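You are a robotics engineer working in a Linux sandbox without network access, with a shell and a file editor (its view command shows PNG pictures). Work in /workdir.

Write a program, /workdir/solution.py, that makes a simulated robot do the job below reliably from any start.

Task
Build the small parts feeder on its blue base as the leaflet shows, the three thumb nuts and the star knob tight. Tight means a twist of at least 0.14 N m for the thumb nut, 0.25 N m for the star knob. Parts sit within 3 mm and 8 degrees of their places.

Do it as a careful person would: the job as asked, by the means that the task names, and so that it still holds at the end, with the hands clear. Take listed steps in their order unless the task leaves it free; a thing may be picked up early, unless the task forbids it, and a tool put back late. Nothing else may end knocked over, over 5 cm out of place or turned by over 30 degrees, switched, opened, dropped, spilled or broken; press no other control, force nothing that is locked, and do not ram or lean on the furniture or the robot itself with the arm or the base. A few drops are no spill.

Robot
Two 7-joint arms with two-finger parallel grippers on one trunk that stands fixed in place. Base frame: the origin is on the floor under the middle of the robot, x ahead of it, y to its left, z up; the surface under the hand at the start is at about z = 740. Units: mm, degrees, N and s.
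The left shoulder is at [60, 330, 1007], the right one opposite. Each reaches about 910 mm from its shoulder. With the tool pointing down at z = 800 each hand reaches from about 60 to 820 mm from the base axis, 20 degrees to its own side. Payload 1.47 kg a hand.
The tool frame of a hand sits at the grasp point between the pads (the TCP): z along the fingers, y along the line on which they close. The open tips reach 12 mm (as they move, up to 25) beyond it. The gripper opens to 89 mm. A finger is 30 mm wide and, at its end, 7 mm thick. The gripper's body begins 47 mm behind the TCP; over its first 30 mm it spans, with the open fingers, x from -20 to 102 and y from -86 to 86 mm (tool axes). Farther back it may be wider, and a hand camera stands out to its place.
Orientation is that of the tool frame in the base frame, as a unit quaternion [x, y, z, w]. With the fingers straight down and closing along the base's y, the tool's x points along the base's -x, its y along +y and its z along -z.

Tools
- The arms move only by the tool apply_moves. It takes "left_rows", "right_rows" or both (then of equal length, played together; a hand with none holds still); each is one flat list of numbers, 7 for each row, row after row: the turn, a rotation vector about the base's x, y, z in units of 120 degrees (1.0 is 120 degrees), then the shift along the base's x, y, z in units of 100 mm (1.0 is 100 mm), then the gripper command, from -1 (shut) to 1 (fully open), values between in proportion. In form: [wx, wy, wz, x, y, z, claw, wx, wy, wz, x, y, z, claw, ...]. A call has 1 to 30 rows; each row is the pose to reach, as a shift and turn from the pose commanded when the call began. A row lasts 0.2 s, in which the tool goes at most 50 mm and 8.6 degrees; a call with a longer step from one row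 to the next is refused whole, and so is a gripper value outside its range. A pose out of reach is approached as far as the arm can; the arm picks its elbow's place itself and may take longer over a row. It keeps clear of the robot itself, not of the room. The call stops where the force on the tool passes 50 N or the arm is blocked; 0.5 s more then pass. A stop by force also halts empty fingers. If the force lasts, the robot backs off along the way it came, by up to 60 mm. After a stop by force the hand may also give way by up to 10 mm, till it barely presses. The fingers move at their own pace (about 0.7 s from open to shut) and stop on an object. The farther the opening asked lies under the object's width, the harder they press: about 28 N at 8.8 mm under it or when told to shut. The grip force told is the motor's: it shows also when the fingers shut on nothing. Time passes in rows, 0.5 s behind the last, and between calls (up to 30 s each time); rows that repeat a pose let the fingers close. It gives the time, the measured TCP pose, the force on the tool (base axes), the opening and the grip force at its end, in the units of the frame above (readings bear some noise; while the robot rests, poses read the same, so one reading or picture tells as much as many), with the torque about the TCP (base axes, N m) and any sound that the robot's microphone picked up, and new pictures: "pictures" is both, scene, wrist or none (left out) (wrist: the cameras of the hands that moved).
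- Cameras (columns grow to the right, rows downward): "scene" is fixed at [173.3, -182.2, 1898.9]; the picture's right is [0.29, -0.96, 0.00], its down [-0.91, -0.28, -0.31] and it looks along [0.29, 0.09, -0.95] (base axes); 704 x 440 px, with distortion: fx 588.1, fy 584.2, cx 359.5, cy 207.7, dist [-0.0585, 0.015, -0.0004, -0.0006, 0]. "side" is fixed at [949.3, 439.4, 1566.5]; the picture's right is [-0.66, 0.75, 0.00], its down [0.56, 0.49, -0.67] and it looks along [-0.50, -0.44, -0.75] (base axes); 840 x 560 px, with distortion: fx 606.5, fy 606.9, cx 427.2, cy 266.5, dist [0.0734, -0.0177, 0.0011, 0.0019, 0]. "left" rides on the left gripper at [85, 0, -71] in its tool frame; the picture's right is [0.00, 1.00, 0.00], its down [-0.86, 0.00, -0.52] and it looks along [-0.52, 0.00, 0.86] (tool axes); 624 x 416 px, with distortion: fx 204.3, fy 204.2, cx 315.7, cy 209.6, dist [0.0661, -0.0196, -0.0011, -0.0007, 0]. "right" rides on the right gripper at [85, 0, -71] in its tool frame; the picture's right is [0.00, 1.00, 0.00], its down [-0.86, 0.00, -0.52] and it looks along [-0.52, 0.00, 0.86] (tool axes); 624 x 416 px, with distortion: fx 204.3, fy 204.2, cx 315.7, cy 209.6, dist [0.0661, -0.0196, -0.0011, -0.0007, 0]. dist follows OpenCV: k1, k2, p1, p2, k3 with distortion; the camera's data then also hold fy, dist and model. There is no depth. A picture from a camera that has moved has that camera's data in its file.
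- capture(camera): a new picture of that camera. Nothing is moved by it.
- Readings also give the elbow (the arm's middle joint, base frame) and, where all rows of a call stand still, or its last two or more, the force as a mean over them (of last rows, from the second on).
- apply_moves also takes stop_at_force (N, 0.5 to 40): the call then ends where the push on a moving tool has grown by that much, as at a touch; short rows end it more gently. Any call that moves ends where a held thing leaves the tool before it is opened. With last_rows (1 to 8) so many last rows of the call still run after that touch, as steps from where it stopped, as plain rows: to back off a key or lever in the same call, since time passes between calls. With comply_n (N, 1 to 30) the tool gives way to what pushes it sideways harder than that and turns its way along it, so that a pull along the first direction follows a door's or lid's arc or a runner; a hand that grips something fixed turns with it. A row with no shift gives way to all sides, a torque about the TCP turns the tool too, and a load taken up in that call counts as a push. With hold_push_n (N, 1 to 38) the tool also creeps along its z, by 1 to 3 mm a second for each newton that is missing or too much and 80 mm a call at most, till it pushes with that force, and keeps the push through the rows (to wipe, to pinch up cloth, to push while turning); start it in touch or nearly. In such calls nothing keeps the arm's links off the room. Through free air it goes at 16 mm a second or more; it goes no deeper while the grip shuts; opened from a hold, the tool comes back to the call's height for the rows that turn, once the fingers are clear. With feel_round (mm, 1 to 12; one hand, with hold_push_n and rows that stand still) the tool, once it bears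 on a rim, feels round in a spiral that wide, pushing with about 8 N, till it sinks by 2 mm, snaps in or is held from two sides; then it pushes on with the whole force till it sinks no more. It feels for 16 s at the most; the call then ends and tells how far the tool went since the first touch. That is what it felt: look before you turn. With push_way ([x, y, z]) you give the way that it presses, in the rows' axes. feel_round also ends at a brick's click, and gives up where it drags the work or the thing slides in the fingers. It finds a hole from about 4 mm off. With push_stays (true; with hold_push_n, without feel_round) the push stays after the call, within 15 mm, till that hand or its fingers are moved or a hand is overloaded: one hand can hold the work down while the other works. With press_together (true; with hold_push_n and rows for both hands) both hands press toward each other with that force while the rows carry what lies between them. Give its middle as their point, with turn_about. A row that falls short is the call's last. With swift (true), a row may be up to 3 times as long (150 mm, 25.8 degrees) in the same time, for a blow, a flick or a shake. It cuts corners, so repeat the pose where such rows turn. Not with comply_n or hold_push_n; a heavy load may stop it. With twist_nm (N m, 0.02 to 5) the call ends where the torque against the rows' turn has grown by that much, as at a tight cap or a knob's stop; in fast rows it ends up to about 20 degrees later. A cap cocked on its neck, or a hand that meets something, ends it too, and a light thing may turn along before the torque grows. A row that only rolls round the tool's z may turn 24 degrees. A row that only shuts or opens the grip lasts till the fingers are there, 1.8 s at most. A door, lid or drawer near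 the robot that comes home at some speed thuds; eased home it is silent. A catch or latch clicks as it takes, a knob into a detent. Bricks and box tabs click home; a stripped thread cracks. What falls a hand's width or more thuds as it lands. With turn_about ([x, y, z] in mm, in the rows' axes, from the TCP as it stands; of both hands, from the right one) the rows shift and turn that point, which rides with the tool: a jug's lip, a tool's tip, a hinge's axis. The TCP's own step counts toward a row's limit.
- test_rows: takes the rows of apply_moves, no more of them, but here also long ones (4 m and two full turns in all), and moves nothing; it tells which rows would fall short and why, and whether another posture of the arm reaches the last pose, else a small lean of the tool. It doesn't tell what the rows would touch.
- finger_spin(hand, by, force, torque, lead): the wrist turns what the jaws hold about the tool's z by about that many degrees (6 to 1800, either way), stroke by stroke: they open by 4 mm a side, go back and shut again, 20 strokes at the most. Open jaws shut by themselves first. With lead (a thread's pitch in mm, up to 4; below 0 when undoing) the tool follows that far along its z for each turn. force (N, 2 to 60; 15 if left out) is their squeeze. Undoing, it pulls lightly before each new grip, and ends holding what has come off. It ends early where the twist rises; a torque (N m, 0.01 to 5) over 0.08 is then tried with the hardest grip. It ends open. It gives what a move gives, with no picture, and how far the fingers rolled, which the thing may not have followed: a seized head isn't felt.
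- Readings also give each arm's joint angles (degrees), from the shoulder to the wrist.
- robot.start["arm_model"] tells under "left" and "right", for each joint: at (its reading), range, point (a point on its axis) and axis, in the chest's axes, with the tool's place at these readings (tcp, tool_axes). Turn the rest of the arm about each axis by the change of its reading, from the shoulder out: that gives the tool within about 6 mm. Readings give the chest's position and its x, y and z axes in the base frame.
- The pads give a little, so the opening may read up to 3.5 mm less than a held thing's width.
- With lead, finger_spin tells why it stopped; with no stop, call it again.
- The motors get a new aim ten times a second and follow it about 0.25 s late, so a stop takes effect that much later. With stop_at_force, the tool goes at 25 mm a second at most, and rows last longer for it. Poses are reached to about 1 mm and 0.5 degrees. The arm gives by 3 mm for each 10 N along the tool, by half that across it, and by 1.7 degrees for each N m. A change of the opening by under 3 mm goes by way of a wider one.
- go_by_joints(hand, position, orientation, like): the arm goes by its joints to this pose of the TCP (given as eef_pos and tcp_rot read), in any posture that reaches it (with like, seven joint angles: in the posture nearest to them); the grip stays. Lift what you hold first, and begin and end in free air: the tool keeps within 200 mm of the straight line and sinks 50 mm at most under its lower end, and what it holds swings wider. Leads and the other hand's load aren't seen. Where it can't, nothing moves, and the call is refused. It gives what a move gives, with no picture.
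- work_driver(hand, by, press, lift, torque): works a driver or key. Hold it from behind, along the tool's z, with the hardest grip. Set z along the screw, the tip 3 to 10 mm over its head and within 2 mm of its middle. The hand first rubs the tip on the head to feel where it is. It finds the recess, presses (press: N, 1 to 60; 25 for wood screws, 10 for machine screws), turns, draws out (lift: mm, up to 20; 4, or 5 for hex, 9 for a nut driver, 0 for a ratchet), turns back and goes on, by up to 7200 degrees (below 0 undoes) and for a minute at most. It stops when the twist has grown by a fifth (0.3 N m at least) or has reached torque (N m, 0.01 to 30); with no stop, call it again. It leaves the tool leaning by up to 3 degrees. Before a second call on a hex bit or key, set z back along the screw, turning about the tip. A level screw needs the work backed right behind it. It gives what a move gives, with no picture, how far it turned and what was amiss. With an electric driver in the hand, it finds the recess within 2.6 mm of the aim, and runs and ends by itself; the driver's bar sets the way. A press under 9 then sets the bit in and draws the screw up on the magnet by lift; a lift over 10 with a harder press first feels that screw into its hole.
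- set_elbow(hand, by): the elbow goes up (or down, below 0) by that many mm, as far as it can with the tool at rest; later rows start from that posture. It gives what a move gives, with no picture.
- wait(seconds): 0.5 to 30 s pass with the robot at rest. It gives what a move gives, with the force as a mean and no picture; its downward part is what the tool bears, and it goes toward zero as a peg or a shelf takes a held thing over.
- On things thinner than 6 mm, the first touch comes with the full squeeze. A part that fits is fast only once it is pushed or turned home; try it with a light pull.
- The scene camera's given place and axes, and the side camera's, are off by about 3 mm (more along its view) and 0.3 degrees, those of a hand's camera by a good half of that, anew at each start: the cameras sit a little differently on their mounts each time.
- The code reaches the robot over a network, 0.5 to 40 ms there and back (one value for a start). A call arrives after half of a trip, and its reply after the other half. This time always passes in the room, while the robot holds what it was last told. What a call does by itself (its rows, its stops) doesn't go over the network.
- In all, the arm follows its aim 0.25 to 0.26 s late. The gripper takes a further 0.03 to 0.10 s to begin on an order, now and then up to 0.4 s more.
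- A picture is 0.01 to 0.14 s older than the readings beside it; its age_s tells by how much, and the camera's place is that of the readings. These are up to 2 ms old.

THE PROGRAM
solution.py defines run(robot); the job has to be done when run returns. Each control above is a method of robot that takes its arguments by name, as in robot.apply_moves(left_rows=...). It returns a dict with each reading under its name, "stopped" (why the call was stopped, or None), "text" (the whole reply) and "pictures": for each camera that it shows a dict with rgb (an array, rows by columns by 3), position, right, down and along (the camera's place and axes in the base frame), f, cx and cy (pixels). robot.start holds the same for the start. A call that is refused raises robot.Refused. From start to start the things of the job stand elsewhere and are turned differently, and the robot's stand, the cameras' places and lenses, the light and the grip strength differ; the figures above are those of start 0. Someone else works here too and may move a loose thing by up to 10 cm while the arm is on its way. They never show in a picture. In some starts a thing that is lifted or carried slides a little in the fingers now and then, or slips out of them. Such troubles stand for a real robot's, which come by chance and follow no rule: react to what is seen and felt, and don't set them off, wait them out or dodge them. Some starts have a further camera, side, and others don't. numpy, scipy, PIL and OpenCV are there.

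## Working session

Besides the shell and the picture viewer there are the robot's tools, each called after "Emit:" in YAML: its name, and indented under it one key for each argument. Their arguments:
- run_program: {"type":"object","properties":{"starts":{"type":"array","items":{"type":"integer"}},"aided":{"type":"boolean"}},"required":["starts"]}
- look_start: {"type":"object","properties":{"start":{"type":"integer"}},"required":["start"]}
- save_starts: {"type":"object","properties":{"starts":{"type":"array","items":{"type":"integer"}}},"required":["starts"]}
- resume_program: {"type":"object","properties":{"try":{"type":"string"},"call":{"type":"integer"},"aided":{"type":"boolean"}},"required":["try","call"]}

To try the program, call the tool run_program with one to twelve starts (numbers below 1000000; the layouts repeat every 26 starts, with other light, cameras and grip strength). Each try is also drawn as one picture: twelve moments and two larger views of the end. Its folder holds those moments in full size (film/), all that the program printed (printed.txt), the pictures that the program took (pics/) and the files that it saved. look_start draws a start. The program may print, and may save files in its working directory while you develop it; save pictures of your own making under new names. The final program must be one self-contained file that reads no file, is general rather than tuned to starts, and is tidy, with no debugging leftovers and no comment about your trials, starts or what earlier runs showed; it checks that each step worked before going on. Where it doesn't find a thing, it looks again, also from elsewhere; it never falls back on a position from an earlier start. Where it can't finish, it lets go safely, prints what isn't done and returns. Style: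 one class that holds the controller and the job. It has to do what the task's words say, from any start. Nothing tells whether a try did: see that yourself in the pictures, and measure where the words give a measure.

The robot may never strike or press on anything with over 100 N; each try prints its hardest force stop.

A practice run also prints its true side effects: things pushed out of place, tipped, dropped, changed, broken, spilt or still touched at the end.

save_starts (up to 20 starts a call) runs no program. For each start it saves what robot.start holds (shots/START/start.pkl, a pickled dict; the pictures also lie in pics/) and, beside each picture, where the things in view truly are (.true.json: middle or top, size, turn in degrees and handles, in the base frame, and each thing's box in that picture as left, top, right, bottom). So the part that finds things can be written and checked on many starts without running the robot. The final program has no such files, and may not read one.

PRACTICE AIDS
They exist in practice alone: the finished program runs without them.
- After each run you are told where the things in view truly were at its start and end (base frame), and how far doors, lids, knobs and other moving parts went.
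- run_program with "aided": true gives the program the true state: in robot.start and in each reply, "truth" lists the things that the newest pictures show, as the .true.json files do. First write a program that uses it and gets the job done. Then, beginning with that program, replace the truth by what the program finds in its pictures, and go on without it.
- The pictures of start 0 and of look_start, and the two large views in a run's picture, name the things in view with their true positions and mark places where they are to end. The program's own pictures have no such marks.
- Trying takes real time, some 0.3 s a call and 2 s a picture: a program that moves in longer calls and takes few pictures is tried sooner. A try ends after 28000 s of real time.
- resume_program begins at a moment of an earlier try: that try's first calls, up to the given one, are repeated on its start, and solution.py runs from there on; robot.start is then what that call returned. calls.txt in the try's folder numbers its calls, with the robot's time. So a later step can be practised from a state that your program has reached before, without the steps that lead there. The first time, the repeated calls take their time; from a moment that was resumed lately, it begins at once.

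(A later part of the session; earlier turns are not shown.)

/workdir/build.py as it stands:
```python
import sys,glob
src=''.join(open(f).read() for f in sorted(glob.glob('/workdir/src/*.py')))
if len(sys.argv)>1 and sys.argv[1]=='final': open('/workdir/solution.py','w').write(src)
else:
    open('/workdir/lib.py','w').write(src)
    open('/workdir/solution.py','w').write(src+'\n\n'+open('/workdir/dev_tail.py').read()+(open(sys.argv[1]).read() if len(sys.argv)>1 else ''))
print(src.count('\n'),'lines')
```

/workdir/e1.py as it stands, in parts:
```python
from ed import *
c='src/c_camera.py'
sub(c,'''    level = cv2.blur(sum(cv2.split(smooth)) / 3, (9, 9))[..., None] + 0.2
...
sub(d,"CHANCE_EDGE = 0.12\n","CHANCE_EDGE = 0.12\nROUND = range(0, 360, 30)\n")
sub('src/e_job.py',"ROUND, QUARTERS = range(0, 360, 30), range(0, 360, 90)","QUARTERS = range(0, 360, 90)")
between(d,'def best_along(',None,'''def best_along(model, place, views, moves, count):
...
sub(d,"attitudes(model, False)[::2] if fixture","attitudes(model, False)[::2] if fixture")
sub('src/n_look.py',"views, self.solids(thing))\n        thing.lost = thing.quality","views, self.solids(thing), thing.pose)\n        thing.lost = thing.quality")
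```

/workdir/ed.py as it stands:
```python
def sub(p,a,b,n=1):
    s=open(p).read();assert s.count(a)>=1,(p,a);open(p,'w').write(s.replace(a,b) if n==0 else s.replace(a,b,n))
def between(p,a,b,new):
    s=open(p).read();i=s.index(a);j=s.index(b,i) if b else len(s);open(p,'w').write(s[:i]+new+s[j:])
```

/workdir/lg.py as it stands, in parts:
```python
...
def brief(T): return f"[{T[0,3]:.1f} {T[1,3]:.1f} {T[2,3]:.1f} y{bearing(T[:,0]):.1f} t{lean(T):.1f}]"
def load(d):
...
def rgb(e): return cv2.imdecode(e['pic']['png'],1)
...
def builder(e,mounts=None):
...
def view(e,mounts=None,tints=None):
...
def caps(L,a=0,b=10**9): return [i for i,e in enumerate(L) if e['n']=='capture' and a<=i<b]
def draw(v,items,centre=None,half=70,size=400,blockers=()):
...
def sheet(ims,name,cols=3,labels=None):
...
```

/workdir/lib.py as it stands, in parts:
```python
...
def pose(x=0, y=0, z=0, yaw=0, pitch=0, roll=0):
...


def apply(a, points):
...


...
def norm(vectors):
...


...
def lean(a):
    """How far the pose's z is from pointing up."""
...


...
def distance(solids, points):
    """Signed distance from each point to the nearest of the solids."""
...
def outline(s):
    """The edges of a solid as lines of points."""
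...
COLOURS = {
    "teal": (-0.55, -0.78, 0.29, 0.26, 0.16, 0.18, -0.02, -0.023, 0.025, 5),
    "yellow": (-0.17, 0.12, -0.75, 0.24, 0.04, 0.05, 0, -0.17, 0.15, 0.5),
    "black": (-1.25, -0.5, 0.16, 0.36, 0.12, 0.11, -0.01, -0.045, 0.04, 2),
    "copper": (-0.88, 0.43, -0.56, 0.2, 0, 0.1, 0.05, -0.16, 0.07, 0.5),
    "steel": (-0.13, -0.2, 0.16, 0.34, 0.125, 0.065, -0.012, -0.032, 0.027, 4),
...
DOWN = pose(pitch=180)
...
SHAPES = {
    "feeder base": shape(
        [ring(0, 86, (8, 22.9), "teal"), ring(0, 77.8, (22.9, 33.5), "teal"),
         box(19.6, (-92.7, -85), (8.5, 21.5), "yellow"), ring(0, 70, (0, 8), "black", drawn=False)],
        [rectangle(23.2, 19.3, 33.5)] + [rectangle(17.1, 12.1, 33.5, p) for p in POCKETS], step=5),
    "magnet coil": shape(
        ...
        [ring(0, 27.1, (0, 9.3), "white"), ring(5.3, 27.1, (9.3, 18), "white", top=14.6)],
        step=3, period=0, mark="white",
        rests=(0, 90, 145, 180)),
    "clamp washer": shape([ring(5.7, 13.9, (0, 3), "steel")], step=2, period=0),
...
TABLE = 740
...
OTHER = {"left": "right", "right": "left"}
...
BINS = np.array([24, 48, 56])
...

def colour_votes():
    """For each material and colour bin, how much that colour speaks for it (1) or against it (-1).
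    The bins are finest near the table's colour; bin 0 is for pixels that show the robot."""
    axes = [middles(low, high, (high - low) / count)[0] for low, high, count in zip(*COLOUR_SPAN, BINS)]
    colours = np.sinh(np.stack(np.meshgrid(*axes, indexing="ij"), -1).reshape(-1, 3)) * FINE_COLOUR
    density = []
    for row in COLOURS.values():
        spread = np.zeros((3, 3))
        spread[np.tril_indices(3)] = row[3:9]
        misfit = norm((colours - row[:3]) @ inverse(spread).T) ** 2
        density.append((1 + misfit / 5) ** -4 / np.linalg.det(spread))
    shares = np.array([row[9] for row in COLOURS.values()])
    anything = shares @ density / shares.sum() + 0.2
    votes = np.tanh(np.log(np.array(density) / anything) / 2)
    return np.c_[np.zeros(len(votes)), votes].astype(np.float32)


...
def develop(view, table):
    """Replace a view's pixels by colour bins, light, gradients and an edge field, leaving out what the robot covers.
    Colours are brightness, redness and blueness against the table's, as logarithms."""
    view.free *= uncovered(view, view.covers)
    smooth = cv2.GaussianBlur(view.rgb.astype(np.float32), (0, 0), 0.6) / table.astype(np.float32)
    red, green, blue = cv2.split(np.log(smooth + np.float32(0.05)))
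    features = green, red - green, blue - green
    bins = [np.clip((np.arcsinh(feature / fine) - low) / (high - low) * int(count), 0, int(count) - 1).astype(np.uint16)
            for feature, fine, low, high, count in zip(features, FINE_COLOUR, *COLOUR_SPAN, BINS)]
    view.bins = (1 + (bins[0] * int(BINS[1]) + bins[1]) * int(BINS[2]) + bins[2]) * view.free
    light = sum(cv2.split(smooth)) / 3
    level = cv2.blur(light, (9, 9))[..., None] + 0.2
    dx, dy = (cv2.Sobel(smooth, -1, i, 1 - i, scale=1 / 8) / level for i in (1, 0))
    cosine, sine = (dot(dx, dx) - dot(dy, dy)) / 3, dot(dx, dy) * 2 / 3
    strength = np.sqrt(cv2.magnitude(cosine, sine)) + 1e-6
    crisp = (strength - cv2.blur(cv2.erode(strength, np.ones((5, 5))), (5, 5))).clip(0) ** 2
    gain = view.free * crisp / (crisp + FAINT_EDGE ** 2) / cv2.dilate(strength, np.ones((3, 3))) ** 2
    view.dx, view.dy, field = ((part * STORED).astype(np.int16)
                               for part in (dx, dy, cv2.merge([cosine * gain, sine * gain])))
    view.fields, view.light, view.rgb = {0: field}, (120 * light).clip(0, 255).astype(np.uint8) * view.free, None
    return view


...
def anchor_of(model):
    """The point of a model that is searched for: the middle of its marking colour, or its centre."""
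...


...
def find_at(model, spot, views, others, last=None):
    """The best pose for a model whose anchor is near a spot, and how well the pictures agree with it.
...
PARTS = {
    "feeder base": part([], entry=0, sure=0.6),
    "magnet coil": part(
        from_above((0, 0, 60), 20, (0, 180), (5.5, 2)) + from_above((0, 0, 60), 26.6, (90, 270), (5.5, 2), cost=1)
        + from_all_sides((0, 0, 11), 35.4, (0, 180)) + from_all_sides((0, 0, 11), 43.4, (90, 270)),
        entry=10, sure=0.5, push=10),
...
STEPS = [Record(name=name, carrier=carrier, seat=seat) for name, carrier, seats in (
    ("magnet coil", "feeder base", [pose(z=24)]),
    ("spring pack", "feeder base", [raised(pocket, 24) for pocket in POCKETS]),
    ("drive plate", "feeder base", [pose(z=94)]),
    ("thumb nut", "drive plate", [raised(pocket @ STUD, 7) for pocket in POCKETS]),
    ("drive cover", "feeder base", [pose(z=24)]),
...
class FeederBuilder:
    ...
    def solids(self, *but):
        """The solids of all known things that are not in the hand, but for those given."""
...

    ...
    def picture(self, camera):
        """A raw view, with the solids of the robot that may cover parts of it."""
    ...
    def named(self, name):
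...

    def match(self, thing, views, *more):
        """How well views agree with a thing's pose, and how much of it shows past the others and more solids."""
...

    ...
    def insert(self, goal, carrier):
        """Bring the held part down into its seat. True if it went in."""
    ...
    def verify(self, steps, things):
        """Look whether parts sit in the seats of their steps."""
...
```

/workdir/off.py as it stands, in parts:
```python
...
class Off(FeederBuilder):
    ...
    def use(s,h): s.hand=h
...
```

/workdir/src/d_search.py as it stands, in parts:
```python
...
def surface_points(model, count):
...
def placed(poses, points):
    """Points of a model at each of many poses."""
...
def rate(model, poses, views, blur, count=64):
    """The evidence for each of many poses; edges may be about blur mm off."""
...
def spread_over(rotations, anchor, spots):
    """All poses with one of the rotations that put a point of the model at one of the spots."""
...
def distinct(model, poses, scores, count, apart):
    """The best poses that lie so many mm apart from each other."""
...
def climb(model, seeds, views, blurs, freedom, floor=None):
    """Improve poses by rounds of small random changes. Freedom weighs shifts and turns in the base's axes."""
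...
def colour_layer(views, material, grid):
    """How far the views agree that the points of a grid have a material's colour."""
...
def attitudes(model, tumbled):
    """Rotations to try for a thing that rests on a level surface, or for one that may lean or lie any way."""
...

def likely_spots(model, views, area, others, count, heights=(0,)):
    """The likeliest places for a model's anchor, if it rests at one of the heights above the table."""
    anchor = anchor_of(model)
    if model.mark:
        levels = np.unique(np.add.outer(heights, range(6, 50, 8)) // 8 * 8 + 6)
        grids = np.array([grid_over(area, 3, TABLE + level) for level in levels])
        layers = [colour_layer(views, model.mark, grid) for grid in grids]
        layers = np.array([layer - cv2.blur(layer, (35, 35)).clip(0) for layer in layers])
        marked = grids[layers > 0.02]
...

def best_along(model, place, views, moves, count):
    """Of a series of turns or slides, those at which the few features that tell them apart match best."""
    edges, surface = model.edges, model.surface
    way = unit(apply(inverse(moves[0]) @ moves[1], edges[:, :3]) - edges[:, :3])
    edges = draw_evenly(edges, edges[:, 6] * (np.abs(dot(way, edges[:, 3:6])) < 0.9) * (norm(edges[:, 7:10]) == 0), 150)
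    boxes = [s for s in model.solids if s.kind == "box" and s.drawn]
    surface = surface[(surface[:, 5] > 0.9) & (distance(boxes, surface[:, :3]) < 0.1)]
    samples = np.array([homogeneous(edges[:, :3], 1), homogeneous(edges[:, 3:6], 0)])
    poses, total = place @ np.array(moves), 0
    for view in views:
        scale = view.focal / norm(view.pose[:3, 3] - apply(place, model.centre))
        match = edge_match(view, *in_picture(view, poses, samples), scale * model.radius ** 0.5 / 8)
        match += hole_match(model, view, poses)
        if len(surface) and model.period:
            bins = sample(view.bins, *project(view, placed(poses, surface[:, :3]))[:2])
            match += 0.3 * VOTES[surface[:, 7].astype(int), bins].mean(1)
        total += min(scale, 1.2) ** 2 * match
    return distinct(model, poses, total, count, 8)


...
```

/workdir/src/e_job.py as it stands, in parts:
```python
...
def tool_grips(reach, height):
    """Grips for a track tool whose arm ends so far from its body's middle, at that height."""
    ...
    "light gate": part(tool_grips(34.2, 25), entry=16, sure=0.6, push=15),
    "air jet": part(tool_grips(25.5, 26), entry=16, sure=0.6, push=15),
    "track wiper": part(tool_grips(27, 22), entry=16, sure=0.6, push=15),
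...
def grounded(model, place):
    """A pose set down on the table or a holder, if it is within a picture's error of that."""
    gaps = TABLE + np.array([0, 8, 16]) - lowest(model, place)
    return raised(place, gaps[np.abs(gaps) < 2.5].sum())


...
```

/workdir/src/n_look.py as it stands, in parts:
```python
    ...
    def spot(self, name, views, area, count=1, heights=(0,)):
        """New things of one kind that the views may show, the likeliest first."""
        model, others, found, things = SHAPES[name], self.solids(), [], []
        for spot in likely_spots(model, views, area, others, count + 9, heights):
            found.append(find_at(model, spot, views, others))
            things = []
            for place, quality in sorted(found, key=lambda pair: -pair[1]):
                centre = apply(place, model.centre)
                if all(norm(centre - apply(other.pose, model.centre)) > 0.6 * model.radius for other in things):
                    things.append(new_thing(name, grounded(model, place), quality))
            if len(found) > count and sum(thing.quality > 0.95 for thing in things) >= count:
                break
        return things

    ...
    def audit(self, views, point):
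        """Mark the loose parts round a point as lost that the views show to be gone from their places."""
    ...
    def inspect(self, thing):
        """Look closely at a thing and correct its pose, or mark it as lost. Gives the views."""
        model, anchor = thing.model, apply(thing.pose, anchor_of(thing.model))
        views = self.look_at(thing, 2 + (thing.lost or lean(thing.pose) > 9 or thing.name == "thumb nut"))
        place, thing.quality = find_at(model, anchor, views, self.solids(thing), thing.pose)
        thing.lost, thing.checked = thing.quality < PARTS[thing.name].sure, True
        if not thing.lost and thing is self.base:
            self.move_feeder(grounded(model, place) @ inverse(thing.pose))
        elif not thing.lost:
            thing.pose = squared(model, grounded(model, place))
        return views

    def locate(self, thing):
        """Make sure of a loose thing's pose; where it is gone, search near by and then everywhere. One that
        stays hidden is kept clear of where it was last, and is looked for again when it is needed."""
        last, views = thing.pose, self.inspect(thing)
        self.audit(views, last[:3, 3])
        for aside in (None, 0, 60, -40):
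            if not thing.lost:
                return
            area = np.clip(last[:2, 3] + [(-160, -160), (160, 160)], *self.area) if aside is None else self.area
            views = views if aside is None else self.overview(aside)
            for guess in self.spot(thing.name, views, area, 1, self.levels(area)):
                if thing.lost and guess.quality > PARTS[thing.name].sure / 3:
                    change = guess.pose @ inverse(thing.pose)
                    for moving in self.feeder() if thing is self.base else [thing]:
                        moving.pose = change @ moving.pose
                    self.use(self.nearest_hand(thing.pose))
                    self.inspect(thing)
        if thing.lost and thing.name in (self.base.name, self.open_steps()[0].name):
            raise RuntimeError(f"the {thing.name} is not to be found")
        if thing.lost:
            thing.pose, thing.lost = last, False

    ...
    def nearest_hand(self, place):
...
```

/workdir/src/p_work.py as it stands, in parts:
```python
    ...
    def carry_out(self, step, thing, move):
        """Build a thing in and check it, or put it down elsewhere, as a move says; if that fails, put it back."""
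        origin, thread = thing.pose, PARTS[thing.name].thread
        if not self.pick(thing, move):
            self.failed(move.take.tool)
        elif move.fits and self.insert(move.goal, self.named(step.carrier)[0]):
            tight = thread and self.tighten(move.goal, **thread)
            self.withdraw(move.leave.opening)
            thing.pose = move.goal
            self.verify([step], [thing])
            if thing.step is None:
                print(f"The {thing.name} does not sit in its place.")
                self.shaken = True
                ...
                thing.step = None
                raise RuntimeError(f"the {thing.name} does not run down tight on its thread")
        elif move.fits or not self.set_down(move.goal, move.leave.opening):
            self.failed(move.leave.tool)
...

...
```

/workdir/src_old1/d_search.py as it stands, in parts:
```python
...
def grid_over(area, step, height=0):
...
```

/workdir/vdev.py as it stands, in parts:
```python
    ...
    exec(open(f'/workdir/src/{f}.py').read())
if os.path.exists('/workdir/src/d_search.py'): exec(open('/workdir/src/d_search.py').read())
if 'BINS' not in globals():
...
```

```bash
cd /workdir; export OMP_NUM_THREADS=1 OPENBLAS_NUM_THREADS=1; cat > e2.py <<'E'
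from ed import *
sub('src/c_camera.py','''    The bins are finest near the table's colour; bin 0 is for pixels that show the robot."""''','''    The bins are finest near the table's colour; bin 0 is for pixels that show the robot, bin 1 for glare."""''')
sub('src/c_camera.py','''    return np.c_[np.zeros(len(votes)), votes].astype(np.float32)''','''    return np.c_[np.zeros(len(votes)), [GLARE_VOTES.get(name, -1) for name in COLOURS], votes].astype(np.float32)''')
sub('src/c_camera.py','''

def colour_votes():''','''GLARE = 248
GLARE_VOTES = {"white": 0.6, "paper": 0.4, "steel": 0.4, "pale": 0, "brass": -0.3, "table": 0}


def colour_votes():''')
sub('src/c_camera.py','''    view.bins = (1 + (bins[0] * int(BINS[1]) + bins[1]) * int(BINS[2]) + bins[2]) * view.free
''','''    index = 2 + (bins[0] * int(BINS[1]) + bins[1]) * int(BINS[2]) + bins[2]
    view.bins = np.where(cv2.inRange(view.rgb, (GLARE,) * 3, (255,) * 3), 1, index) * view.free
''')
sub('src/a_geometry.py','''        step=3, period=0, mark="white",
        rests=(0, 90, 145, 180)),''','''        step=3, period=0, mark="white", holes=[(pose(z=18), 5.3), (DOWN, 5.3)], rests=(0, 90, 145, 180)),''')
E
python3 e2.py; python3 build.py; sed -n 1,14p src/c_camera.py; mkdir -p old; cp final_023.py old/lib.py; cat > a7.py <<'E'
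# a7.py old|new gain(0=as is) names RUN...: re-evaluates logged inspections, checks, last looks and sights
import sys
if sys.argv[1]=='old': sys.path.insert(0,'/workdir/old')
from lg import *
import re,lib
level=float(sys.argv[2]);names=sys.argv[3].split(',')
def oview(e):
    b=builder(e);cam=e['k']['camera'];t=b.tints[cam];g=level/t[1] if level else 1
    b.robot.capture=lambda camera:dict(pictures={camera:dict(e['pic'],rgb=(rgb(e)*g).clip(0,255).astype(np.uint8))})
    v=b.picture(cam);raw=v.rgb;v=develop(v,np.minimum(t*g,253));v.raw=raw;return v
Q={};ims=[];lab=[]
for run in sys.argv[4:]:
    L=load(run);C=caps(L);T=open(f'runs/{run}/trace.txt').read();done=set()
    for n,kind,name,rest in re.findall(r'#(\d+) (inspect|seated|pick) (\w+ \w+) (.*)',T):
        n=int(n)
        if names!=['all'] and name.split()[1] not in names: continue
        prev=[i for i in C if i<n];sure=PARTS[name].sure;m=SHAPES[name]
        if kind=='inspect':
            k=int(re.search(r'(\d)v',rest)[1]);E=[L[i] for i in prev[-k:]];b=builder(E[0]);V=[oview(e) for e in E]
            p=np.array(re.search(r'\[(\S+ \S+ \S+) y',rest)[1].split(),float);tl=float(re.search(r' t([\d.]+)\]',rest)[1])
            th=min(b.named(name),key=lambda t:norm(t.pose[:3,3]-p))
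            P,q=find_at(m,apply(th.pose,anchor_of(m)),V,b.solids(th),th.pose)
            if 'LOST' in rest: kind='lost';bad=q>sure*.9
            else: bad=q<sure*1.1 or norm(P[:3,3]-p)>2.5 or abs(lean(P)-tl)>8
        elif kind=='seated':
            if not rest.startswith('True') or prev[-1]!=n-1 or (n,name) in done: continue
            done.add((n,name));E=[L[i] for i in prev[-2:]];b=builder(E[-1]);V=[oview(e) for e in E]
            th,st=min(((t,s) for t in b.named(name) for s in STEPS if s.name==name),key=lambda a:norm(a[0].pose[:3,3]-(b.named(a[1].carrier)[0].pose@a[1].seat)[:3,3])+10*(a[0].step is not None))
            b.look_at=lambda *a:V;F=[];b.locate=F.append;b.verify([st],[th]);P,q=th.pose,th.quality;bad=bool(F)
        else:
            if not rest.startswith('True'): continue
            e=L[prev[-1]];b=builder(e);V=[oview(e)];h=b.hand;th=min(b.named(name),key=lambda t:norm(t.pose[:3,3]-L[n-2]['r'][h+'_eef_pos']))
            q,sh=b.match(th,V);P=th.pose;bad=sh>.3 and q<.2
        Q.setdefault((name,kind),[]).append(q)
        if bad:
            print(run[-2:],n,kind,name,f'q{q:.2f}',brief(P),'was',rest[:60],flush=True)
            if len(ims)<24: ims+=[draw(v,[(m,P)],apply(P,m.centre),m.radius*1.8,300) for v in V[:2]];lab+=[(run[-2:],n,kind)]*len(V[:2])
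    del L
for k,q in sorted(Q.items()): print(k,len(q),'sure',PARTS[k[0]].sure,np.percentile(q,[0,10,50,100]))
if ims: sheet(ims,f'a7{sys.argv[1]}{sys.argv[2]}',6,lab)
E
R=$(ls runs | grep -E "^0(19|20|21)"); (python3 a7.py old 0 cone $R; echo; python3 a7.py old 265 cone $R | tail -4) > o1.txt 2>&1 & (python3 a7.py new 0 cone $R; echo; python3 a7.py new 265 cone $R) > o2.txt 2>&1; wait; cat o1.txt; echo ====; cat o2.txt
```

```text
2206 lines


# ---------------------------------------------------------------- pictures

FAINT_EDGE = 0.015
STORED = 8000
BINS = np.array([24, 48, 56])
FINE_COLOUR = np.array([3, 0.25, 0.15], np.float32)
COLOUR_SPAN = np.arcsinh(np.array([(-2.6, -1.8, -1.6), (0.9, 1.0, 1.0)], np.float32) / FINE_COLOUR)
GLARE = 248
GLARE_VOTES = {"white": 0.6, "paper": 0.4, "steel": 0.4, "pale": 0, "brass": -0.3, "table": 0}


def colour_votes():
('centre cone', 'inspect') 43 sure 0.9 [1.15 1.51 1.65 1.86]
('centre cone', 'lost') 3 sure 0.9 [-1.26 -1.23 -1.1   0.79]
('centre cone', 'pick') 24 sure 0.9 [1.2  1.38 1.64 1.8 ]
('centre cone', 'seated') 31 sure 0.9 [0.92 1.   1.38 1.64]

('centre cone', 'inspect') 43 sure 0.9 [-0.38  0.15  0.82  1.23]
('centre cone', 'lost') 3 sure 0.9 [-0.96 -0.81 -0.21  0.34]
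('centre cone', 'pick') 24 sure 0.9 [0.01 0.52 0.96 1.33]
('centre cone', 'seated') 31 sure 0.9 [0.2  0.39 0.73 1.25]
====
56 676 lost centre cone q1.24 [648.3 -196.7 740.7 y-15.3 t0.1] was right 2v q0.79LOST[648.0 -196.8 740.0 y-15.3 t0.1] truth d[ 
('centre cone', 'inspect') 43 sure 0.9 [1.61 1.93 2.09 2.3 ]
('centre cone', 'lost') 3 sure 0.9 [-1.09 -1.07 -0.99  1.24]
('centre cone', 'pick') 24 sure 0.9 [1.66 1.84 2.09 2.26]
('centre cone', 'seated') 31 sure 0.9 [1.05 1.28 1.48 1.93]

72 724 inspect centre cone q1.32 [512.1 36.9 742.5 y17.0 t0.1] was right 2v q1.70[512.2 35.9 740.0 y176.5 t0.1] truth d[ 0.2 -0
56 676 lost centre cone q1.04 [648.3 -196.6 741.0 y169.0 t0.0] was right 2v q0.79LOST[648.0 -196.8 740.0 y-15.3 t0.1] truth d[ 
65 667 inspect centre cone q1.16 [597.3 254.7 742.7 y16.7 t0.1] was left 3v q1.68[597.8 254.0 740.0 y-12.8 t0.0] truth d[-0.2  0
65 680 inspect centre cone q1.42 [597.1 254.7 742.5 y-0.4 t0.0] was left 2v q1.80[597.7 254.2 740.0 y1.0 t0.0] truth d[-0.3  0.3
('centre cone', 'inspect') 43 sure 0.9 [1.16 1.32 1.51 1.8 ]
('centre cone', 'lost') 3 sure 0.9 [-0.97 -0.83 -0.27  1.04]
('centre cone', 'pick') 24 sure 0.9 [1.29 1.37 1.6  1.75]
('centre cone', 'seated') 31 sure 0.9 [0.71 0.82 1.05 1.4 ]
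```

```bash
cd /workdir; export OMP_NUM_THREADS=1 OPENBLAS_NUM_THREADS=1; R=$(ls runs | grep -E "^0(21)"); timeout 560 python3 a7.py new 0 all $R > o1.txt 2>&1 & timeout 560 python3 a7.py new 265 all $R > o2.txt 2>&1; wait; cut -c1-170 o1.txt | grep -v "^("; echo ====; cut -c1-170 o2.txt| grep -v "^("; paste <(grep "^(" o1.txt) <(grep "^(" o2.txt | sed 's/.*\[/[/')
```

```text
56 676 lost centre cone q1.24 [648.3 -196.7 740.7 y-15.3 t0.1] was right 2v q0.79LOST[648.0 -196.8 740.0 y-15.3 t0.1] truth d[ 
64 1191 seated track wiper q1.01 [466.4 19.3 889.3 y-92.5 t0.1] was True q1.43 off[-0.3  0.4  0.4  0.   0.   0.3] truth d[-0.6  
96 1255 seated track wiper q0.98 [464.9 19.2 889.9 y-92.0 t0.1] was True q1.29 off[-0.6  0.3  0.6 -0.  -0.1  0.9] truth d[-0.6 -
====
53 752 seated clamp washer q0.09 [487.8 -161.1 890.0 y88.4 t0.1] was True q1.15 off[ 0.1 -0.5 -0.   0.  -0.1 -0. ] truth d[-0.2  
56 572 inspect drive cover q0.75 [609.6 223.6 739.6 y1.0 t0.3] was right 2v q1.38[609.4 223.7 740.4 y-71.1 t0.3] truth d[-0.5 -
56 676 lost centre cone q1.04 [648.3 -196.6 741.0 y169.0 t0.0] was right 2v q0.79LOST[648.0 -196.8 740.0 y-15.3 t0.1] truth d[ 
64 1106 inspect air jet q0.51 [518.3 -336.7 745.6 y-53.8 t51.3] was right 3v q1.33[517.9 -337.0 747.1 y-57.1 t50.9] truth d[-0.2
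64 1115 inspect air jet q0.55 [518.1 -336.8 745.6 y-54.5 t50.2] was right 3v q1.33[518.0 -336.8 747.2 y-54.5 t50.7] truth d[0.1 
64 1146 seated air jet q0.29 [383.9 -24.1 891.8 y-36.8 t0.1] was True q1.24 off[ 0.1  0.1 -0.6 -0.   0.1  0.1] truth d[-0.3 -
64 1191 seated track wiper q0.96 [466.8 19.5 889.1 y-93.1 t0.1] was True q1.43 off[-0.3  0.4  0.4  0.   0.   0.3] truth d[-0.6  
65 667 inspect centre cone q1.16 [597.3 254.7 742.7 y16.7 t0.1] was left 3v q1.68[597.8 254.0 740.0 y-12.8 t0.0] truth d[-0.2  0
65 680 inspect centre cone q1.42 [597.1 254.7 742.5 y-0.4 t0.0] was left 2v q1.80[597.7 254.2 740.0 y1.0 t0.0] truth d[-0.3  0.3
65 973 inspect air jet q0.64 [588.8 268.9 748.1 y-106.5 t91.5] was left 3v q1.35[588.3 268.9 749.8 y-106.7 t90.7] truth d[-0.4 
93 1010 inspect air jet q0.60 [396.6 -507.0 739.5 y-120.2 t0.0] was right 2v q1.23[396.3 -507.0 740.0 y-119.7 t0.0] truth d[0.1 
96 871 pick star knob q-0.14 [611.0 -11.3 740.0 y-15.3 t0.0] was True o38.0 g27.7 F[-0.1, -1.0, 0.4]  (0.2s)
96 1255 seated track wiper q0.98 [465.0 19.3 889.8 y-92.0 t0.1] was True q1.29 off[-0.6  0.3  0.6 -0.  -0.1  0.9] truth d[-0.6 -
('air jet', 'inspect') 32 sure 0.6 [1.11 1.14 1.32 1.5 ]	[0.51 0.64 1.11 1.4 ]
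('air jet', 'lost') 6 sure 0.6 [-1.2  -1.18 -1.12  0.4 ]	[-1.12 -1.11 -1.08  0.05]
('air jet', 'pick') 16 sure 0.6 [1.03 1.19 1.3  1.58]	[0.33 0.53 1.1  1.57]
('air jet', 'seated') 19 sure 0.6 [0.92 1.03 1.23 1.42]	[0.29 0.4  0.69 1.23]
('centre cone', 'inspect') 24 sure 0.9 [1.61 1.93 2.07 2.25]	[1.16 1.26 1.58 1.73]
('centre cone', 'lost') 1 sure 0.9 [1.24 1.24 1.24 1.24]	[1.04 1.04 1.04 1.04]
('centre cone', 'pick') 8 sure 0.9 [1.66 1.77 2.05 2.17]	[1.37 1.51 1.61 1.74]
('centre cone', 'seated') 15 sure 0.9 [1.05 1.24 1.48 1.74]	[0.78 0.88 1.1  1.36]
('clamp washer', 'inspect') 8 sure 0.4 [1.22 1.24 1.31 1.39]	[0.96 1.01 1.08 1.13]
('clamp washer', 'pick') 8 sure 0.4 [1.23 1.31 1.47 1.7 ]	[1.06 1.06 1.12 1.27]
('clamp washer', 'seated') 15 sure 0.4 [0.84 0.91 1.03 1.45]	[0.09 0.7  0.93 1.39]
('drive cover', 'inspect') 8 sure 0.7 [1.29 1.32 1.43 1.62]	[0.75 0.91 1.19 1.53]
('drive cover', 'pick') 8 sure 0.7 [1.24 1.31 1.44 1.65]	[0.99 1.01 1.21 1.56]
('drive cover', 'seated') 8 sure 0.7 [1.42 1.5  1.69 2.21]	[1.11 1.36 1.58 1.79]
('drive plate', 'inspect') 8 sure 1.1 [2.24 2.29 2.41 2.46]	[1.74 1.79 1.86 2.05]
('drive plate', 'pick') 8 sure 1.1 [2.12 2.22 2.4  2.51]	[1.56 1.67 1.88 2.13]
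('drive plate', 'seated') 8 sure 1.1 [1.3  1.41 1.68 2.08]	[0.78 0.83 1.26 1.55]
('feeder bowl', 'inspect') 8 sure 0.9 [1.33 1.35 1.4  1.47]	[0.99 1.01 1.11 1.3 ]
('feeder bowl', 'pick') 8 sure 0.9 [1.36 1.38 1.42 1.5 ]	[0.97 1.04 1.21 1.31]
('feeder bowl', 'seated') 22 sure 0.9 [1.05 1.09 1.18 1.3 ]	[0.69 0.75 0.98 1.05]
('light gate', 'inspect') 8 sure 0.6 [1.34 1.34 1.38 1.46]	[1.14 1.15 1.26 1.41]
('light gate', 'pick') 8 sure 0.6 [1.4  1.45 1.53 1.76]	[1.06 1.23 1.49 1.63]
('light gate', 'seated') 23 sure 0.6 [1.15 1.18 1.34 1.49]	[0.86 0.92 1.18 1.48]
('magnet coil', 'inspect') 8 sure 0.5 [1.32 1.41 1.56 1.71]	[1.25 1.35 1.52 1.7 ]
('magnet coil', 'pick') 8 sure 0.5 [1.19 1.25 1.4  1.46]	[1.1  1.21 1.35 1.45]
('magnet coil', 'seated') 17 sure 0.5 [0.38 0.42 0.74 0.96]	[0.31 0.33 0.73 0.98]
('spring pack', 'inspect') 29 sure 0.25 [0.77 0.84 0.99 1.47]	[0.52 0.61 0.79 1.34]
('spring pack', 'lost') 1 sure 0.25 [-0.59 -0.59 -0.59 -0.59]	[-0.57 -0.57 -0.57 -0.57]
('spring pack', 'pick') 28 sure 0.25 [0.48 0.67 1.   1.25]	[0.22 0.47 0.74 1.14]
('spring pack', 'seated') 32 sure 0.25 [0.47 0.87 1.21 1.51]	[0.37 0.66 1.09 1.36]
('star knob', 'inspect') 33 sure 0.35 [0.87 0.95 1.06 1.25]	[0.65 0.84 0.97 1.16]
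('star knob', 'lost') 13 sure 0.35 [-1.23 -1.21 -1.09  0.14]	[-1.22 -1.19 -1.09  0.05]
('star knob', 'pick') 13 sure 0.35 [0.54 0.73 1.04 1.19]	[-0.14  0.63  0.96  1.15]
('star knob', 'seated') 8 sure 0.35 [0.94 0.96 1.03 1.12]	[0.94 0.98 1.03 1.08]
('thumb nut', 'inspect') 25 sure 0.75 [1.11 1.36 1.75 1.87]	[0.91 1.26 1.66 1.82]
('thumb nut', 'pick') 25 sure 0.75 [0.79 1.28 1.63 1.98]	[0.89 1.05 1.55 1.84]
('thumb nut', 'seated') 24 sure 0.75 [0.92 1.27 1.53 1.75]	[0.65 1.19 1.49 1.74]
('track wiper', 'inspect') 23 sure 0.6 [1.05 1.14 1.22 1.32]	[0.99 1.04 1.16 1.22]
('track wiper', 'lost') 4 sure 0.6 [-1.1  -1.09 -1.06 -0.83]	[-1.08 -1.03 -0.88 -0.79]
('track wiper', 'pick') 12 sure 0.6 [1.01 1.12 1.31 1.56]	[1.03 1.07 1.2  1.54]
('track wiper', 'seated') 14 sure 0.6 [0.81 0.99 1.21 1.49]	[0.8  0.96 1.14 1.34]
```

View /workdir/v/a7new265.png

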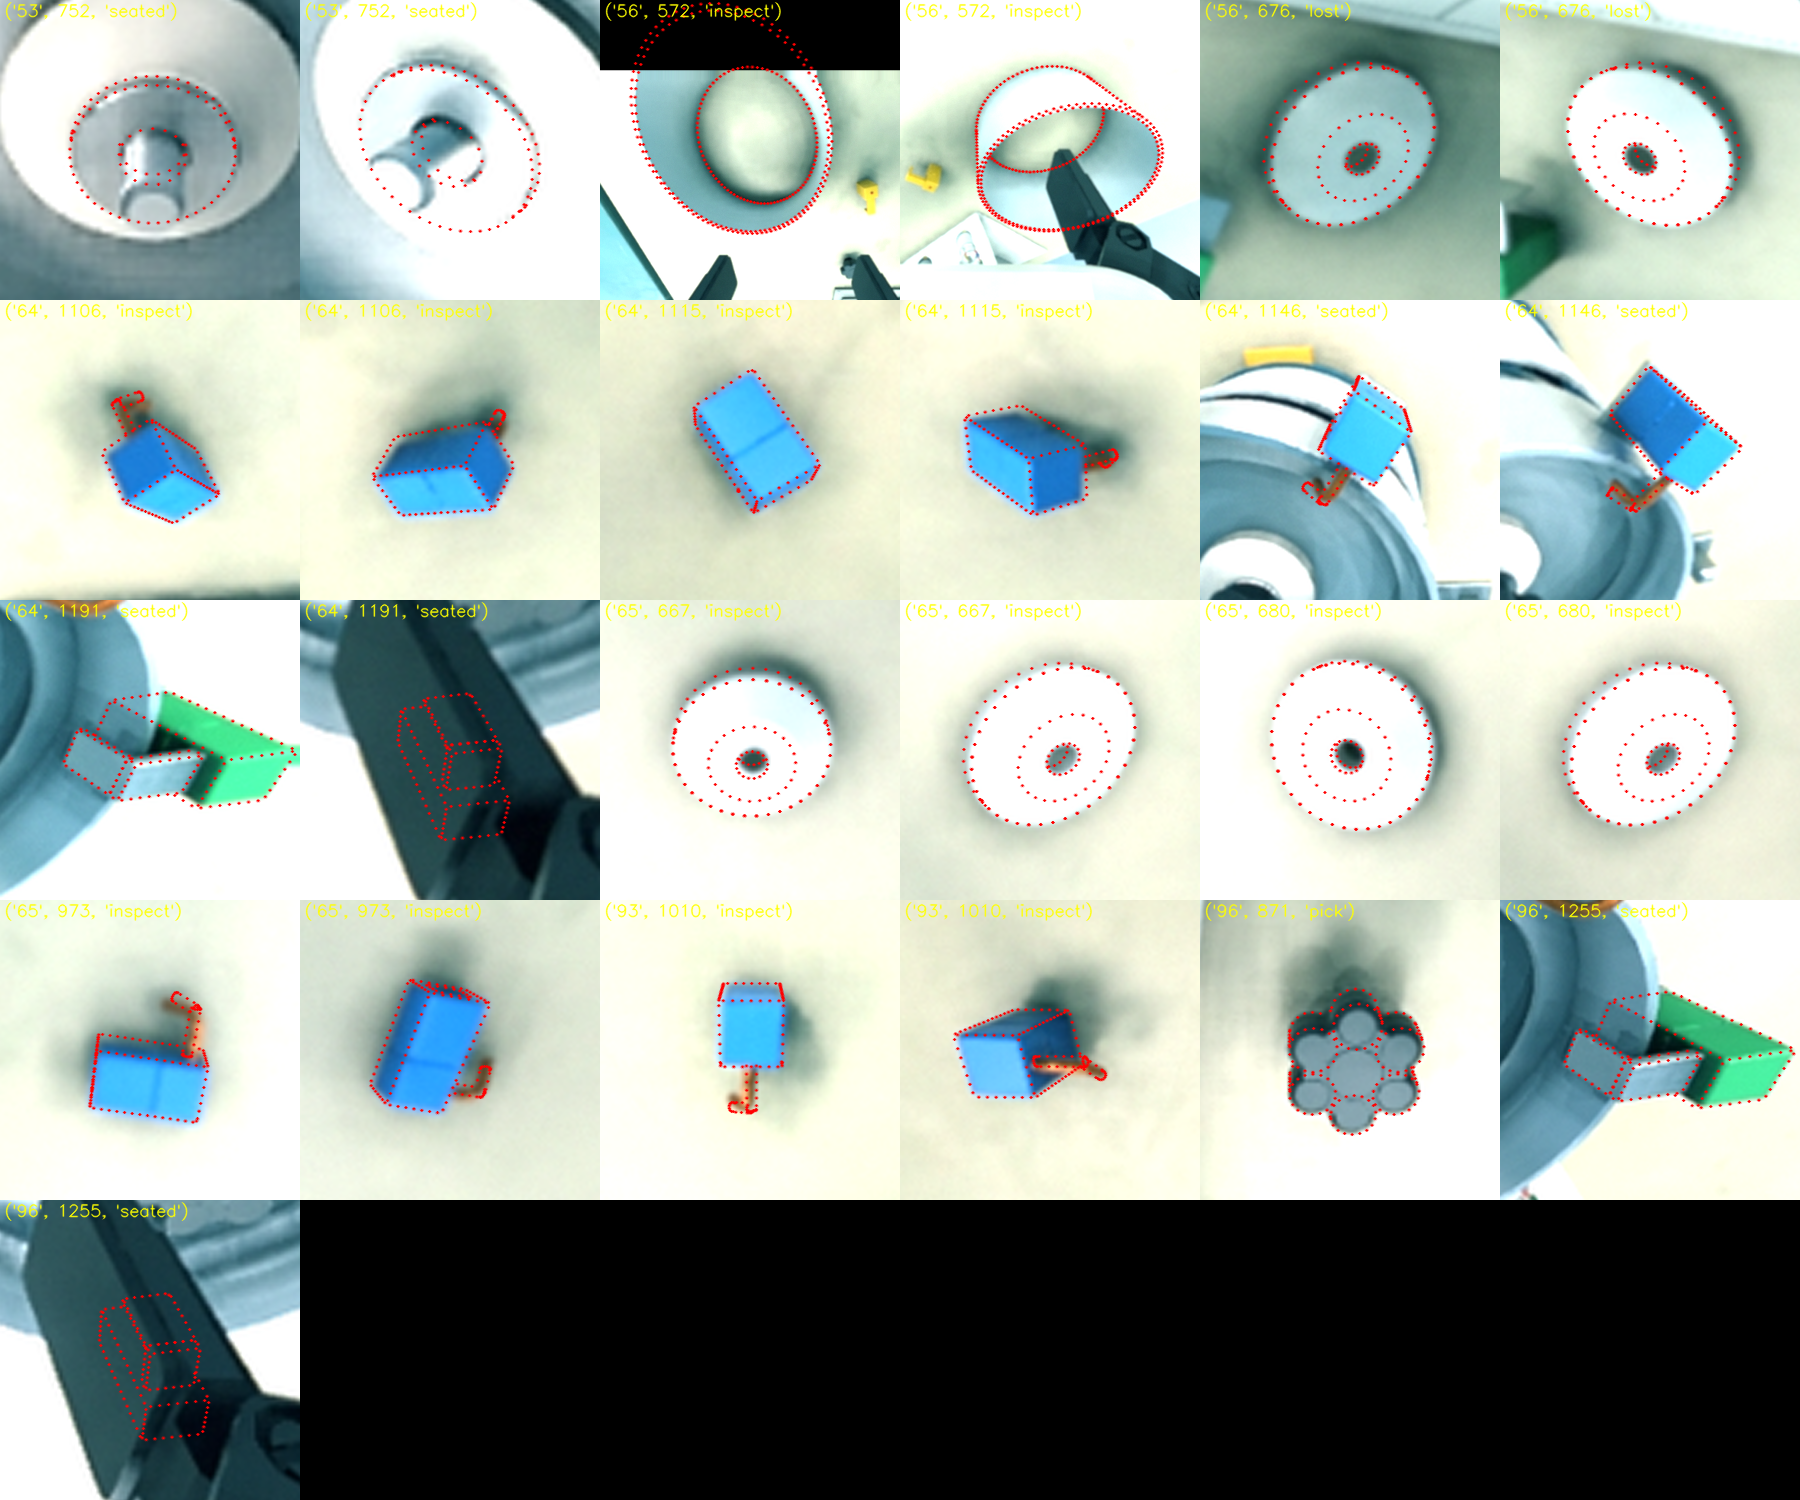

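```bash
cd /workdir; export OMP_NUM_THREADS=1 OPENBLAS_NUM_THREADS=1; cat > e2.py <<'E'
from ed import *
between('src/d_search.py','def likely_spots(','def best_along(','''def coloured_spots(model, views, area, others, heights):
    """The places at which a model's marking colour stands out, the clearest first."""
    levels = np.unique(np.add.outer(heights, range(6, 50, 8)) // 8 * 8 + 6)
    grids = np.array([grid_over(area, 3, TABLE + level) for level in levels])
    layers = [colour_layer(views, model.mark, grid) for grid in grids]
    layers = np.array([layer - cv2.blur(layer, (35, 35)).clip(0) for layer in layers])
    marked = grids[layers > 0.02]
    gaps = distance(others, marked)
    layers[layers > 0.02] *= (gaps > 1) & (np.minimum(gaps, marked[:, 2] - TABLE) < 50)
    best = layers.max(0)
    peaks = (layers == best) & (best == cv2.dilate(best, np.ones((9, 9)))) & (best > 0.02)
    return grids[peaks][np.argsort(-layers[peaks])]


def outlined_spots(model, views, area, others, heights, count):
    """The places of a model's anchor at which the upright model matches best."""
    anchor, step, fixture = anchor_of(model), np.clip(model.radius / 9, 4, 14), model.period is None
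    grid = np.vstack([grid_over(area, step, TABLE + anchor[2] + z).reshape(-1, 3) for z in heights])
    grid = grid[np.minimum(distance(others, grid), grid[:, 2] - TABLE) < anchor[2] + 20]
    poses = spread_over(attitudes(model, False)[::2] if fixture else np.eye(3)[None], anchor, grid)
    probes = placed(poses, surface_points(model, int(model.radius / 10)))
    inside = distance(others, probes.reshape(-1, 3)).reshape(len(poses), -1) < (4 if fixture else -1)
    poses = poses[inside.mean(1) < 0.15]
    scores = rate(model, poses, views, step * 0.4, 40 if fixture else 16)
    seeds = distinct(model, poses, scores, 40 + 4 * count, 2 * step)
    seeds, scores = climb(model, seeds, views, step * np.array([0.5, 0.3]), (1, 1, 0, 0, 0, fixture))
    poses = distinct(model, seeds, scores, count, model.radius / 3)
    return poses[:, :3, :3] @ anchor + poses[:, :3, 3]


def likely_spots(model, views, area, others, heights, count):
    """The likeliest free places for a model's anchor, if it rests at one of the heights above the table.
    A round thing that has a marking colour is sought by that first, and then by its outline."""
    if model.mark:
        spots = coloured_spots(model, views, area, others, heights)
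        yield from spots[distance(others, spots) > -1][:count]
    if not model.mark or model.period == 0:
        spots = outlined_spots(model, views, area, others, heights, count)
        yield from spots[distance(others, spots) > -1][:count]


''')
sub('src/n_look.py','likely_spots(model, views, area, others, count + 9, heights)','likely_spots(model, views, area, others, heights, count + 9)')
between('src/n_look.py','''        """Make sure of a loose thing's pose;''','''            if not thing.lost:''','''        """Make sure of a loose thing's pose; where it is gone, search near by and then everywhere, and try the
        farther hand's camera too. One that stays hidden is kept clear of where it was last, and is looked for
        again when it is needed."""
        last, views = thing.pose, self.inspect(thing)
        self.audit(views, last[:3, 3])
        for aside, farther in ((None, False), (0, False), (60, True), (-40, False)):
''')
sub('src/n_look.py','''                    self.use(self.nearest_hand(thing.pose))
                    self.inspect(thing)''','''                    hand = self.nearest_hand(thing.pose)
                    self.use(OTHER[hand] if farther else hand)
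                    self.inspect(thing)''')
between('src/p_work.py','''            if thing.step is None:
                print(f"The {thing.name} does not sit''','''        elif move.fits or not self.set_down''','''            off = apply(thing.pose, thing.model.centre) - apply(move.goal, thing.model.centre)
            if thread and norm(off[:2]) < 7:
                thing.step = step if tight and off[2] < 4 else None
                if thing.step is None:
                    raise RuntimeError(f"the {thing.name} does not run down tight on its thread")
            elif thing.step is None:
                print(f"The {thing.name} does not sit in its place.")
                self.shaken = True
''')
sub('src/e_job.py','''tool_grips(25.5, 26), entry=16, sure=0.6''','''tool_grips(25.5, 26), entry=16, sure=0.5''')
sub('src/e_job.py','gaps[np.abs(gaps) < 2.5]','gaps[np.abs(gaps) < 2.9]')
E
python3 e2.py; python3 build.py; rm -f v/off_*.pkl; cat > a8.py <<'E'
from off import *
for n in ('centre cone','thumb nut','drive plate','feeder bowl','air jet','clamp washer'):
    m=SHAPES[n]
    try: p,q=find_at(m,np.array([500,0,750.]),[],[],pose(500,0,740));print(n,brief(p),q)
    except Exception as e: print(n,'EXC',repr(e)[:150])
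E
python3 a8.py; python3 off.py 023_start107 > o1.txt 2>&1 & python3 off.py 023_start121 > o2.txt; wait; cut -c1-200 o1.txt o2.txt; QUIET=1 python3 a1.py
```

```text
2220 lines
centre cone [499.3 -1.8 763.1 y33.8 t145.0] 0.0
thumb nut [502.8 0.5 750.0 y-146.3 t90.0] 0.0
drive plate [488.5 -11.5 740.0 y114.5 t0.0] 0.0
feeder bowl [484.6 -6.7 740.0 y-4.0 t0.0] 0.0
air jet [496.0 -4.0 740.0 y-33.8 t0.0] 0.0
clamp washer [496.0 -4.1 748.5 y0.5 t0.0] -0.4902114212363212
spot feeder base q1.24[524.8 -12.9 740.3 y-93.5 t0.2]
spot leaflet q0.91[773.9 -20.5 740.1 y1.4 t0.1]; q0.64[314.3 248.4 740.2 y0.2 t0.2]; q0.52[314.7 -38.4 740.2 y0.0 t0.2]
spot leaflet q1.00[767.3 -24.0 740.6 y2.0 t0.2]
spot drive cover q0.96[698.0 413.1 740.5 y0.1 t0.4]; q-0.04[851.5 -63.7 740.0 y14.1 t0.0]
spot feeder bowl q1.02[558.4 -410.0 740.2 y15.0 t0.1]; q0.12[414.3 337.0 740.1 y-87.2 t0.1]
spot drive plate q1.43[410.5 314.5 740.2 y99.7 t0.2]; q-0.88[549.7 -404.9 740.0 y56.9 t0.0]
spot holders q0.99[391.0 -154.7 740.1 y-0.1 t0.2]
spot magnet coil q1.20[674.5 256.2 740.1 y-81.6 t0.2]; q-0.09[970.1 70.5 759.8 y154.4 t0.0]
spot spring pack q0.83[428.2 117.8 748.0 y24.1 t0.1]; q0.67[552.3 241.4 740.1 y6.4 t0.3]; q0.64[696.3 135.9 740.1 y28.8 t0.2]; q0.10[302.7 -23.9 747.2 y-89.5 t38.6]; q-0.46[347.7 -199.5 820.8 y-121.5 
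spot light gate q1.37[680.5 -44.3 740.0 y-149.8 t0.1]; q-0.51[339.8 -16.8 748.7 y-64.4 t46.2]
spot track wiper q1.20[432.3 -234.3 740.0 y-170.3 t0.2]; q-0.68[791.2 -125.6 773.3 y-177.8 t43.1]
spot air jet q1.20[578.1 -239.9 740.0 y-109.7 t0.1]; q-0.89[596.1 -192.3 787.0 y-20.0 t119.3]
spot thumb nut q1.68[648.1 105.6 740.0 y10.2 t0.0]; q1.46[349.0 -215.3 740.0 y-64.1 t0.0]; q1.14[348.3 -14.4 743.8 y-174.0 t43.0]; q-0.18[791.9 -163.9 757.5 y-0.9 t90.0]
spot centre cone q1.53[577.1 135.8 740.1 y175.7 t0.2]; q0.35[789.2 -206.6 767.3 y144.4 t145.0]
spot star knob q0.56[498.3 144.8 740.0 y28.6 t0.1]; q0.25[615.3 -451.6 756.3 y30.1 t77.8]; q0.24[299.0 -217.7 774.5 y-171.2 t128.6]; q0.03[507.6 -433.4 757.1 y-153.5 t79.1]; q-0.02[617.9 -466.0 744.1 
spot clamp washer q1.07[391.6 -154.8 756.0 y-12.9 t0.1]
023_start107 {'left': array([-0.34, -0.59, -0.1 ]), 'right': array([0.02, 0.79, 0.92])} {'scene': array([155., 155., 134.]), 'right': array([156. , 157. , 139.5]), 'left': array([250.5, 252.5, 235.5])
spot feeder base q1.41[467.0 -89.9 740.5 y-92.4 t0.4]
spot leaflet q0.81[637.1 -97.0 740.8 y-1.4 t0.2]
spot leaflet q1.43[635.9 -99.6 740.8 y-1.4 t0.2]
spot drive cover q1.48[568.9 283.4 740.1 y3.3 t0.1]; q0.25[761.2 -161.0 740.0 y5.2 t0.0]
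spot feeder bowl q0.96[568.8 -443.1 740.2 y0.1 t0.1]
spot drive plate q2.05[305.2 330.9 740.3 y109.6 t0.3]; q-0.27[571.5 -467.8 740.0 y26.5 t0.0]
spot holders q1.18[291.9 -255.4 740.1 y0.1 t0.1]
spot magnet coil q1.35[562.7 86.1 740.0 y150.1 t0.1]; q-0.16[861.0 -584.1 752.8 y117.6 t0.0]
spot spring pack q0.72[271.3 178.8 740.0 y-128.4 t0.0]; q0.59[231.4 -35.2 752.0 y19.9 t90.5]; q0.41[225.8 -222.6 740.0 y-61.7 t0.1]
spot light gate q1.28[501.9 -296.1 744.3 y-9.3 t28.7]; q-0.43[311.8 -283.4 769.3 y165.7 t129.7]
spot track wiper q1.10[339.3 -192.1 752.6 y75.0 t90.9]
spot air jet q1.22[424.1 -247.6 748.0 y-126.3 t0.1]
spot thumb nut q1.78[290.9 -134.3 748.0 y-9.7 t0.0]; q1.33[224.4 115.1 740.0 y-166.3 t0.0]; q1.07[302.2 -296.0 749.5 y-81.1 t90.0]; q-0.22[219.3 -4.3 756.0 y163.5 t43.0]
spot centre cone q2.24[454.4 77.8 740.1 y46.2 t0.3]
spot star knob q0.94[396.8 153.6 740.0 y54.0 t0.1]; q0.23[225.9 195.3 762.4 y9.8 t93.4]; q0.23[188.5 -54.0 748.1 y-43.0 t57.3]; q0.17[201.2 -371.5 774.4 y178.3 t128.4]; q0.14[201.4 -103.8 743.7 y-28.2
spot clamp washer q1.11[292.5 -255.0 756.0 y9.4 t0.1]
023_start121 {'left': array([0.91, 0.25, 0.3 ]), 'right': array([-0.2 , -0.23,  0.93])} {'scene': array([186., 179., 151.]), 'right': array([181. , 161.5, 135. ]), 'left': array([171.5, 156.5, 125.5])
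[468.5 -91.3 740.0 y-92.2 t0.0] {'scene': array([ 0.37, -0.41, -4.7 ,  0.2 ,  0.1 ,  0.03]), 'right': array([ 0.66, -0.6 , -0.6 ,  0.16,  0.1 ,  0.08]), 'left': array([-0.75, -0.77, -8.66, -0.05, -0.07, -0.1 ]), 'side': array([-0.02, -0.54,  1.84, -0.03,  0.03,  0.03])}
(513, 516) [468.8 -90.3 834.0 y-92.0 t0.0]
(540,) [468.3 -90.5 834.0 y-92.1 t0.0]
(543,) [468.2 -90.5 834.0 y-92.0 t0.0]
seat [521.9 -99.7 841.0 y-92.0 t0.0]
[468.8 -90.4 834.0 y-92.3 t0.0]
seat [522.4 -99.7 841.0 y-92.3 t0.0]
[521.8 -99.8 842.7 y-92.0 t0.0] [4.08 2.67] 0.1385769691699077 1.1599255788126093
[521.8 -99.8 842.7 y-92.0 t0.0] [4.1  2.67] 0.1385769691699077 1.1665419198393747
[522.4 -99.7 841.0 y-92.3 t0.0] [3.64 2.64] 0.0 1.1591616249249979
inspect [521.8 -100.4 841.3 y-18.2 t0.1] 1.6679817914701323
free plate [468.9 -90.4 834.1 y-92.5 t0.1]
```

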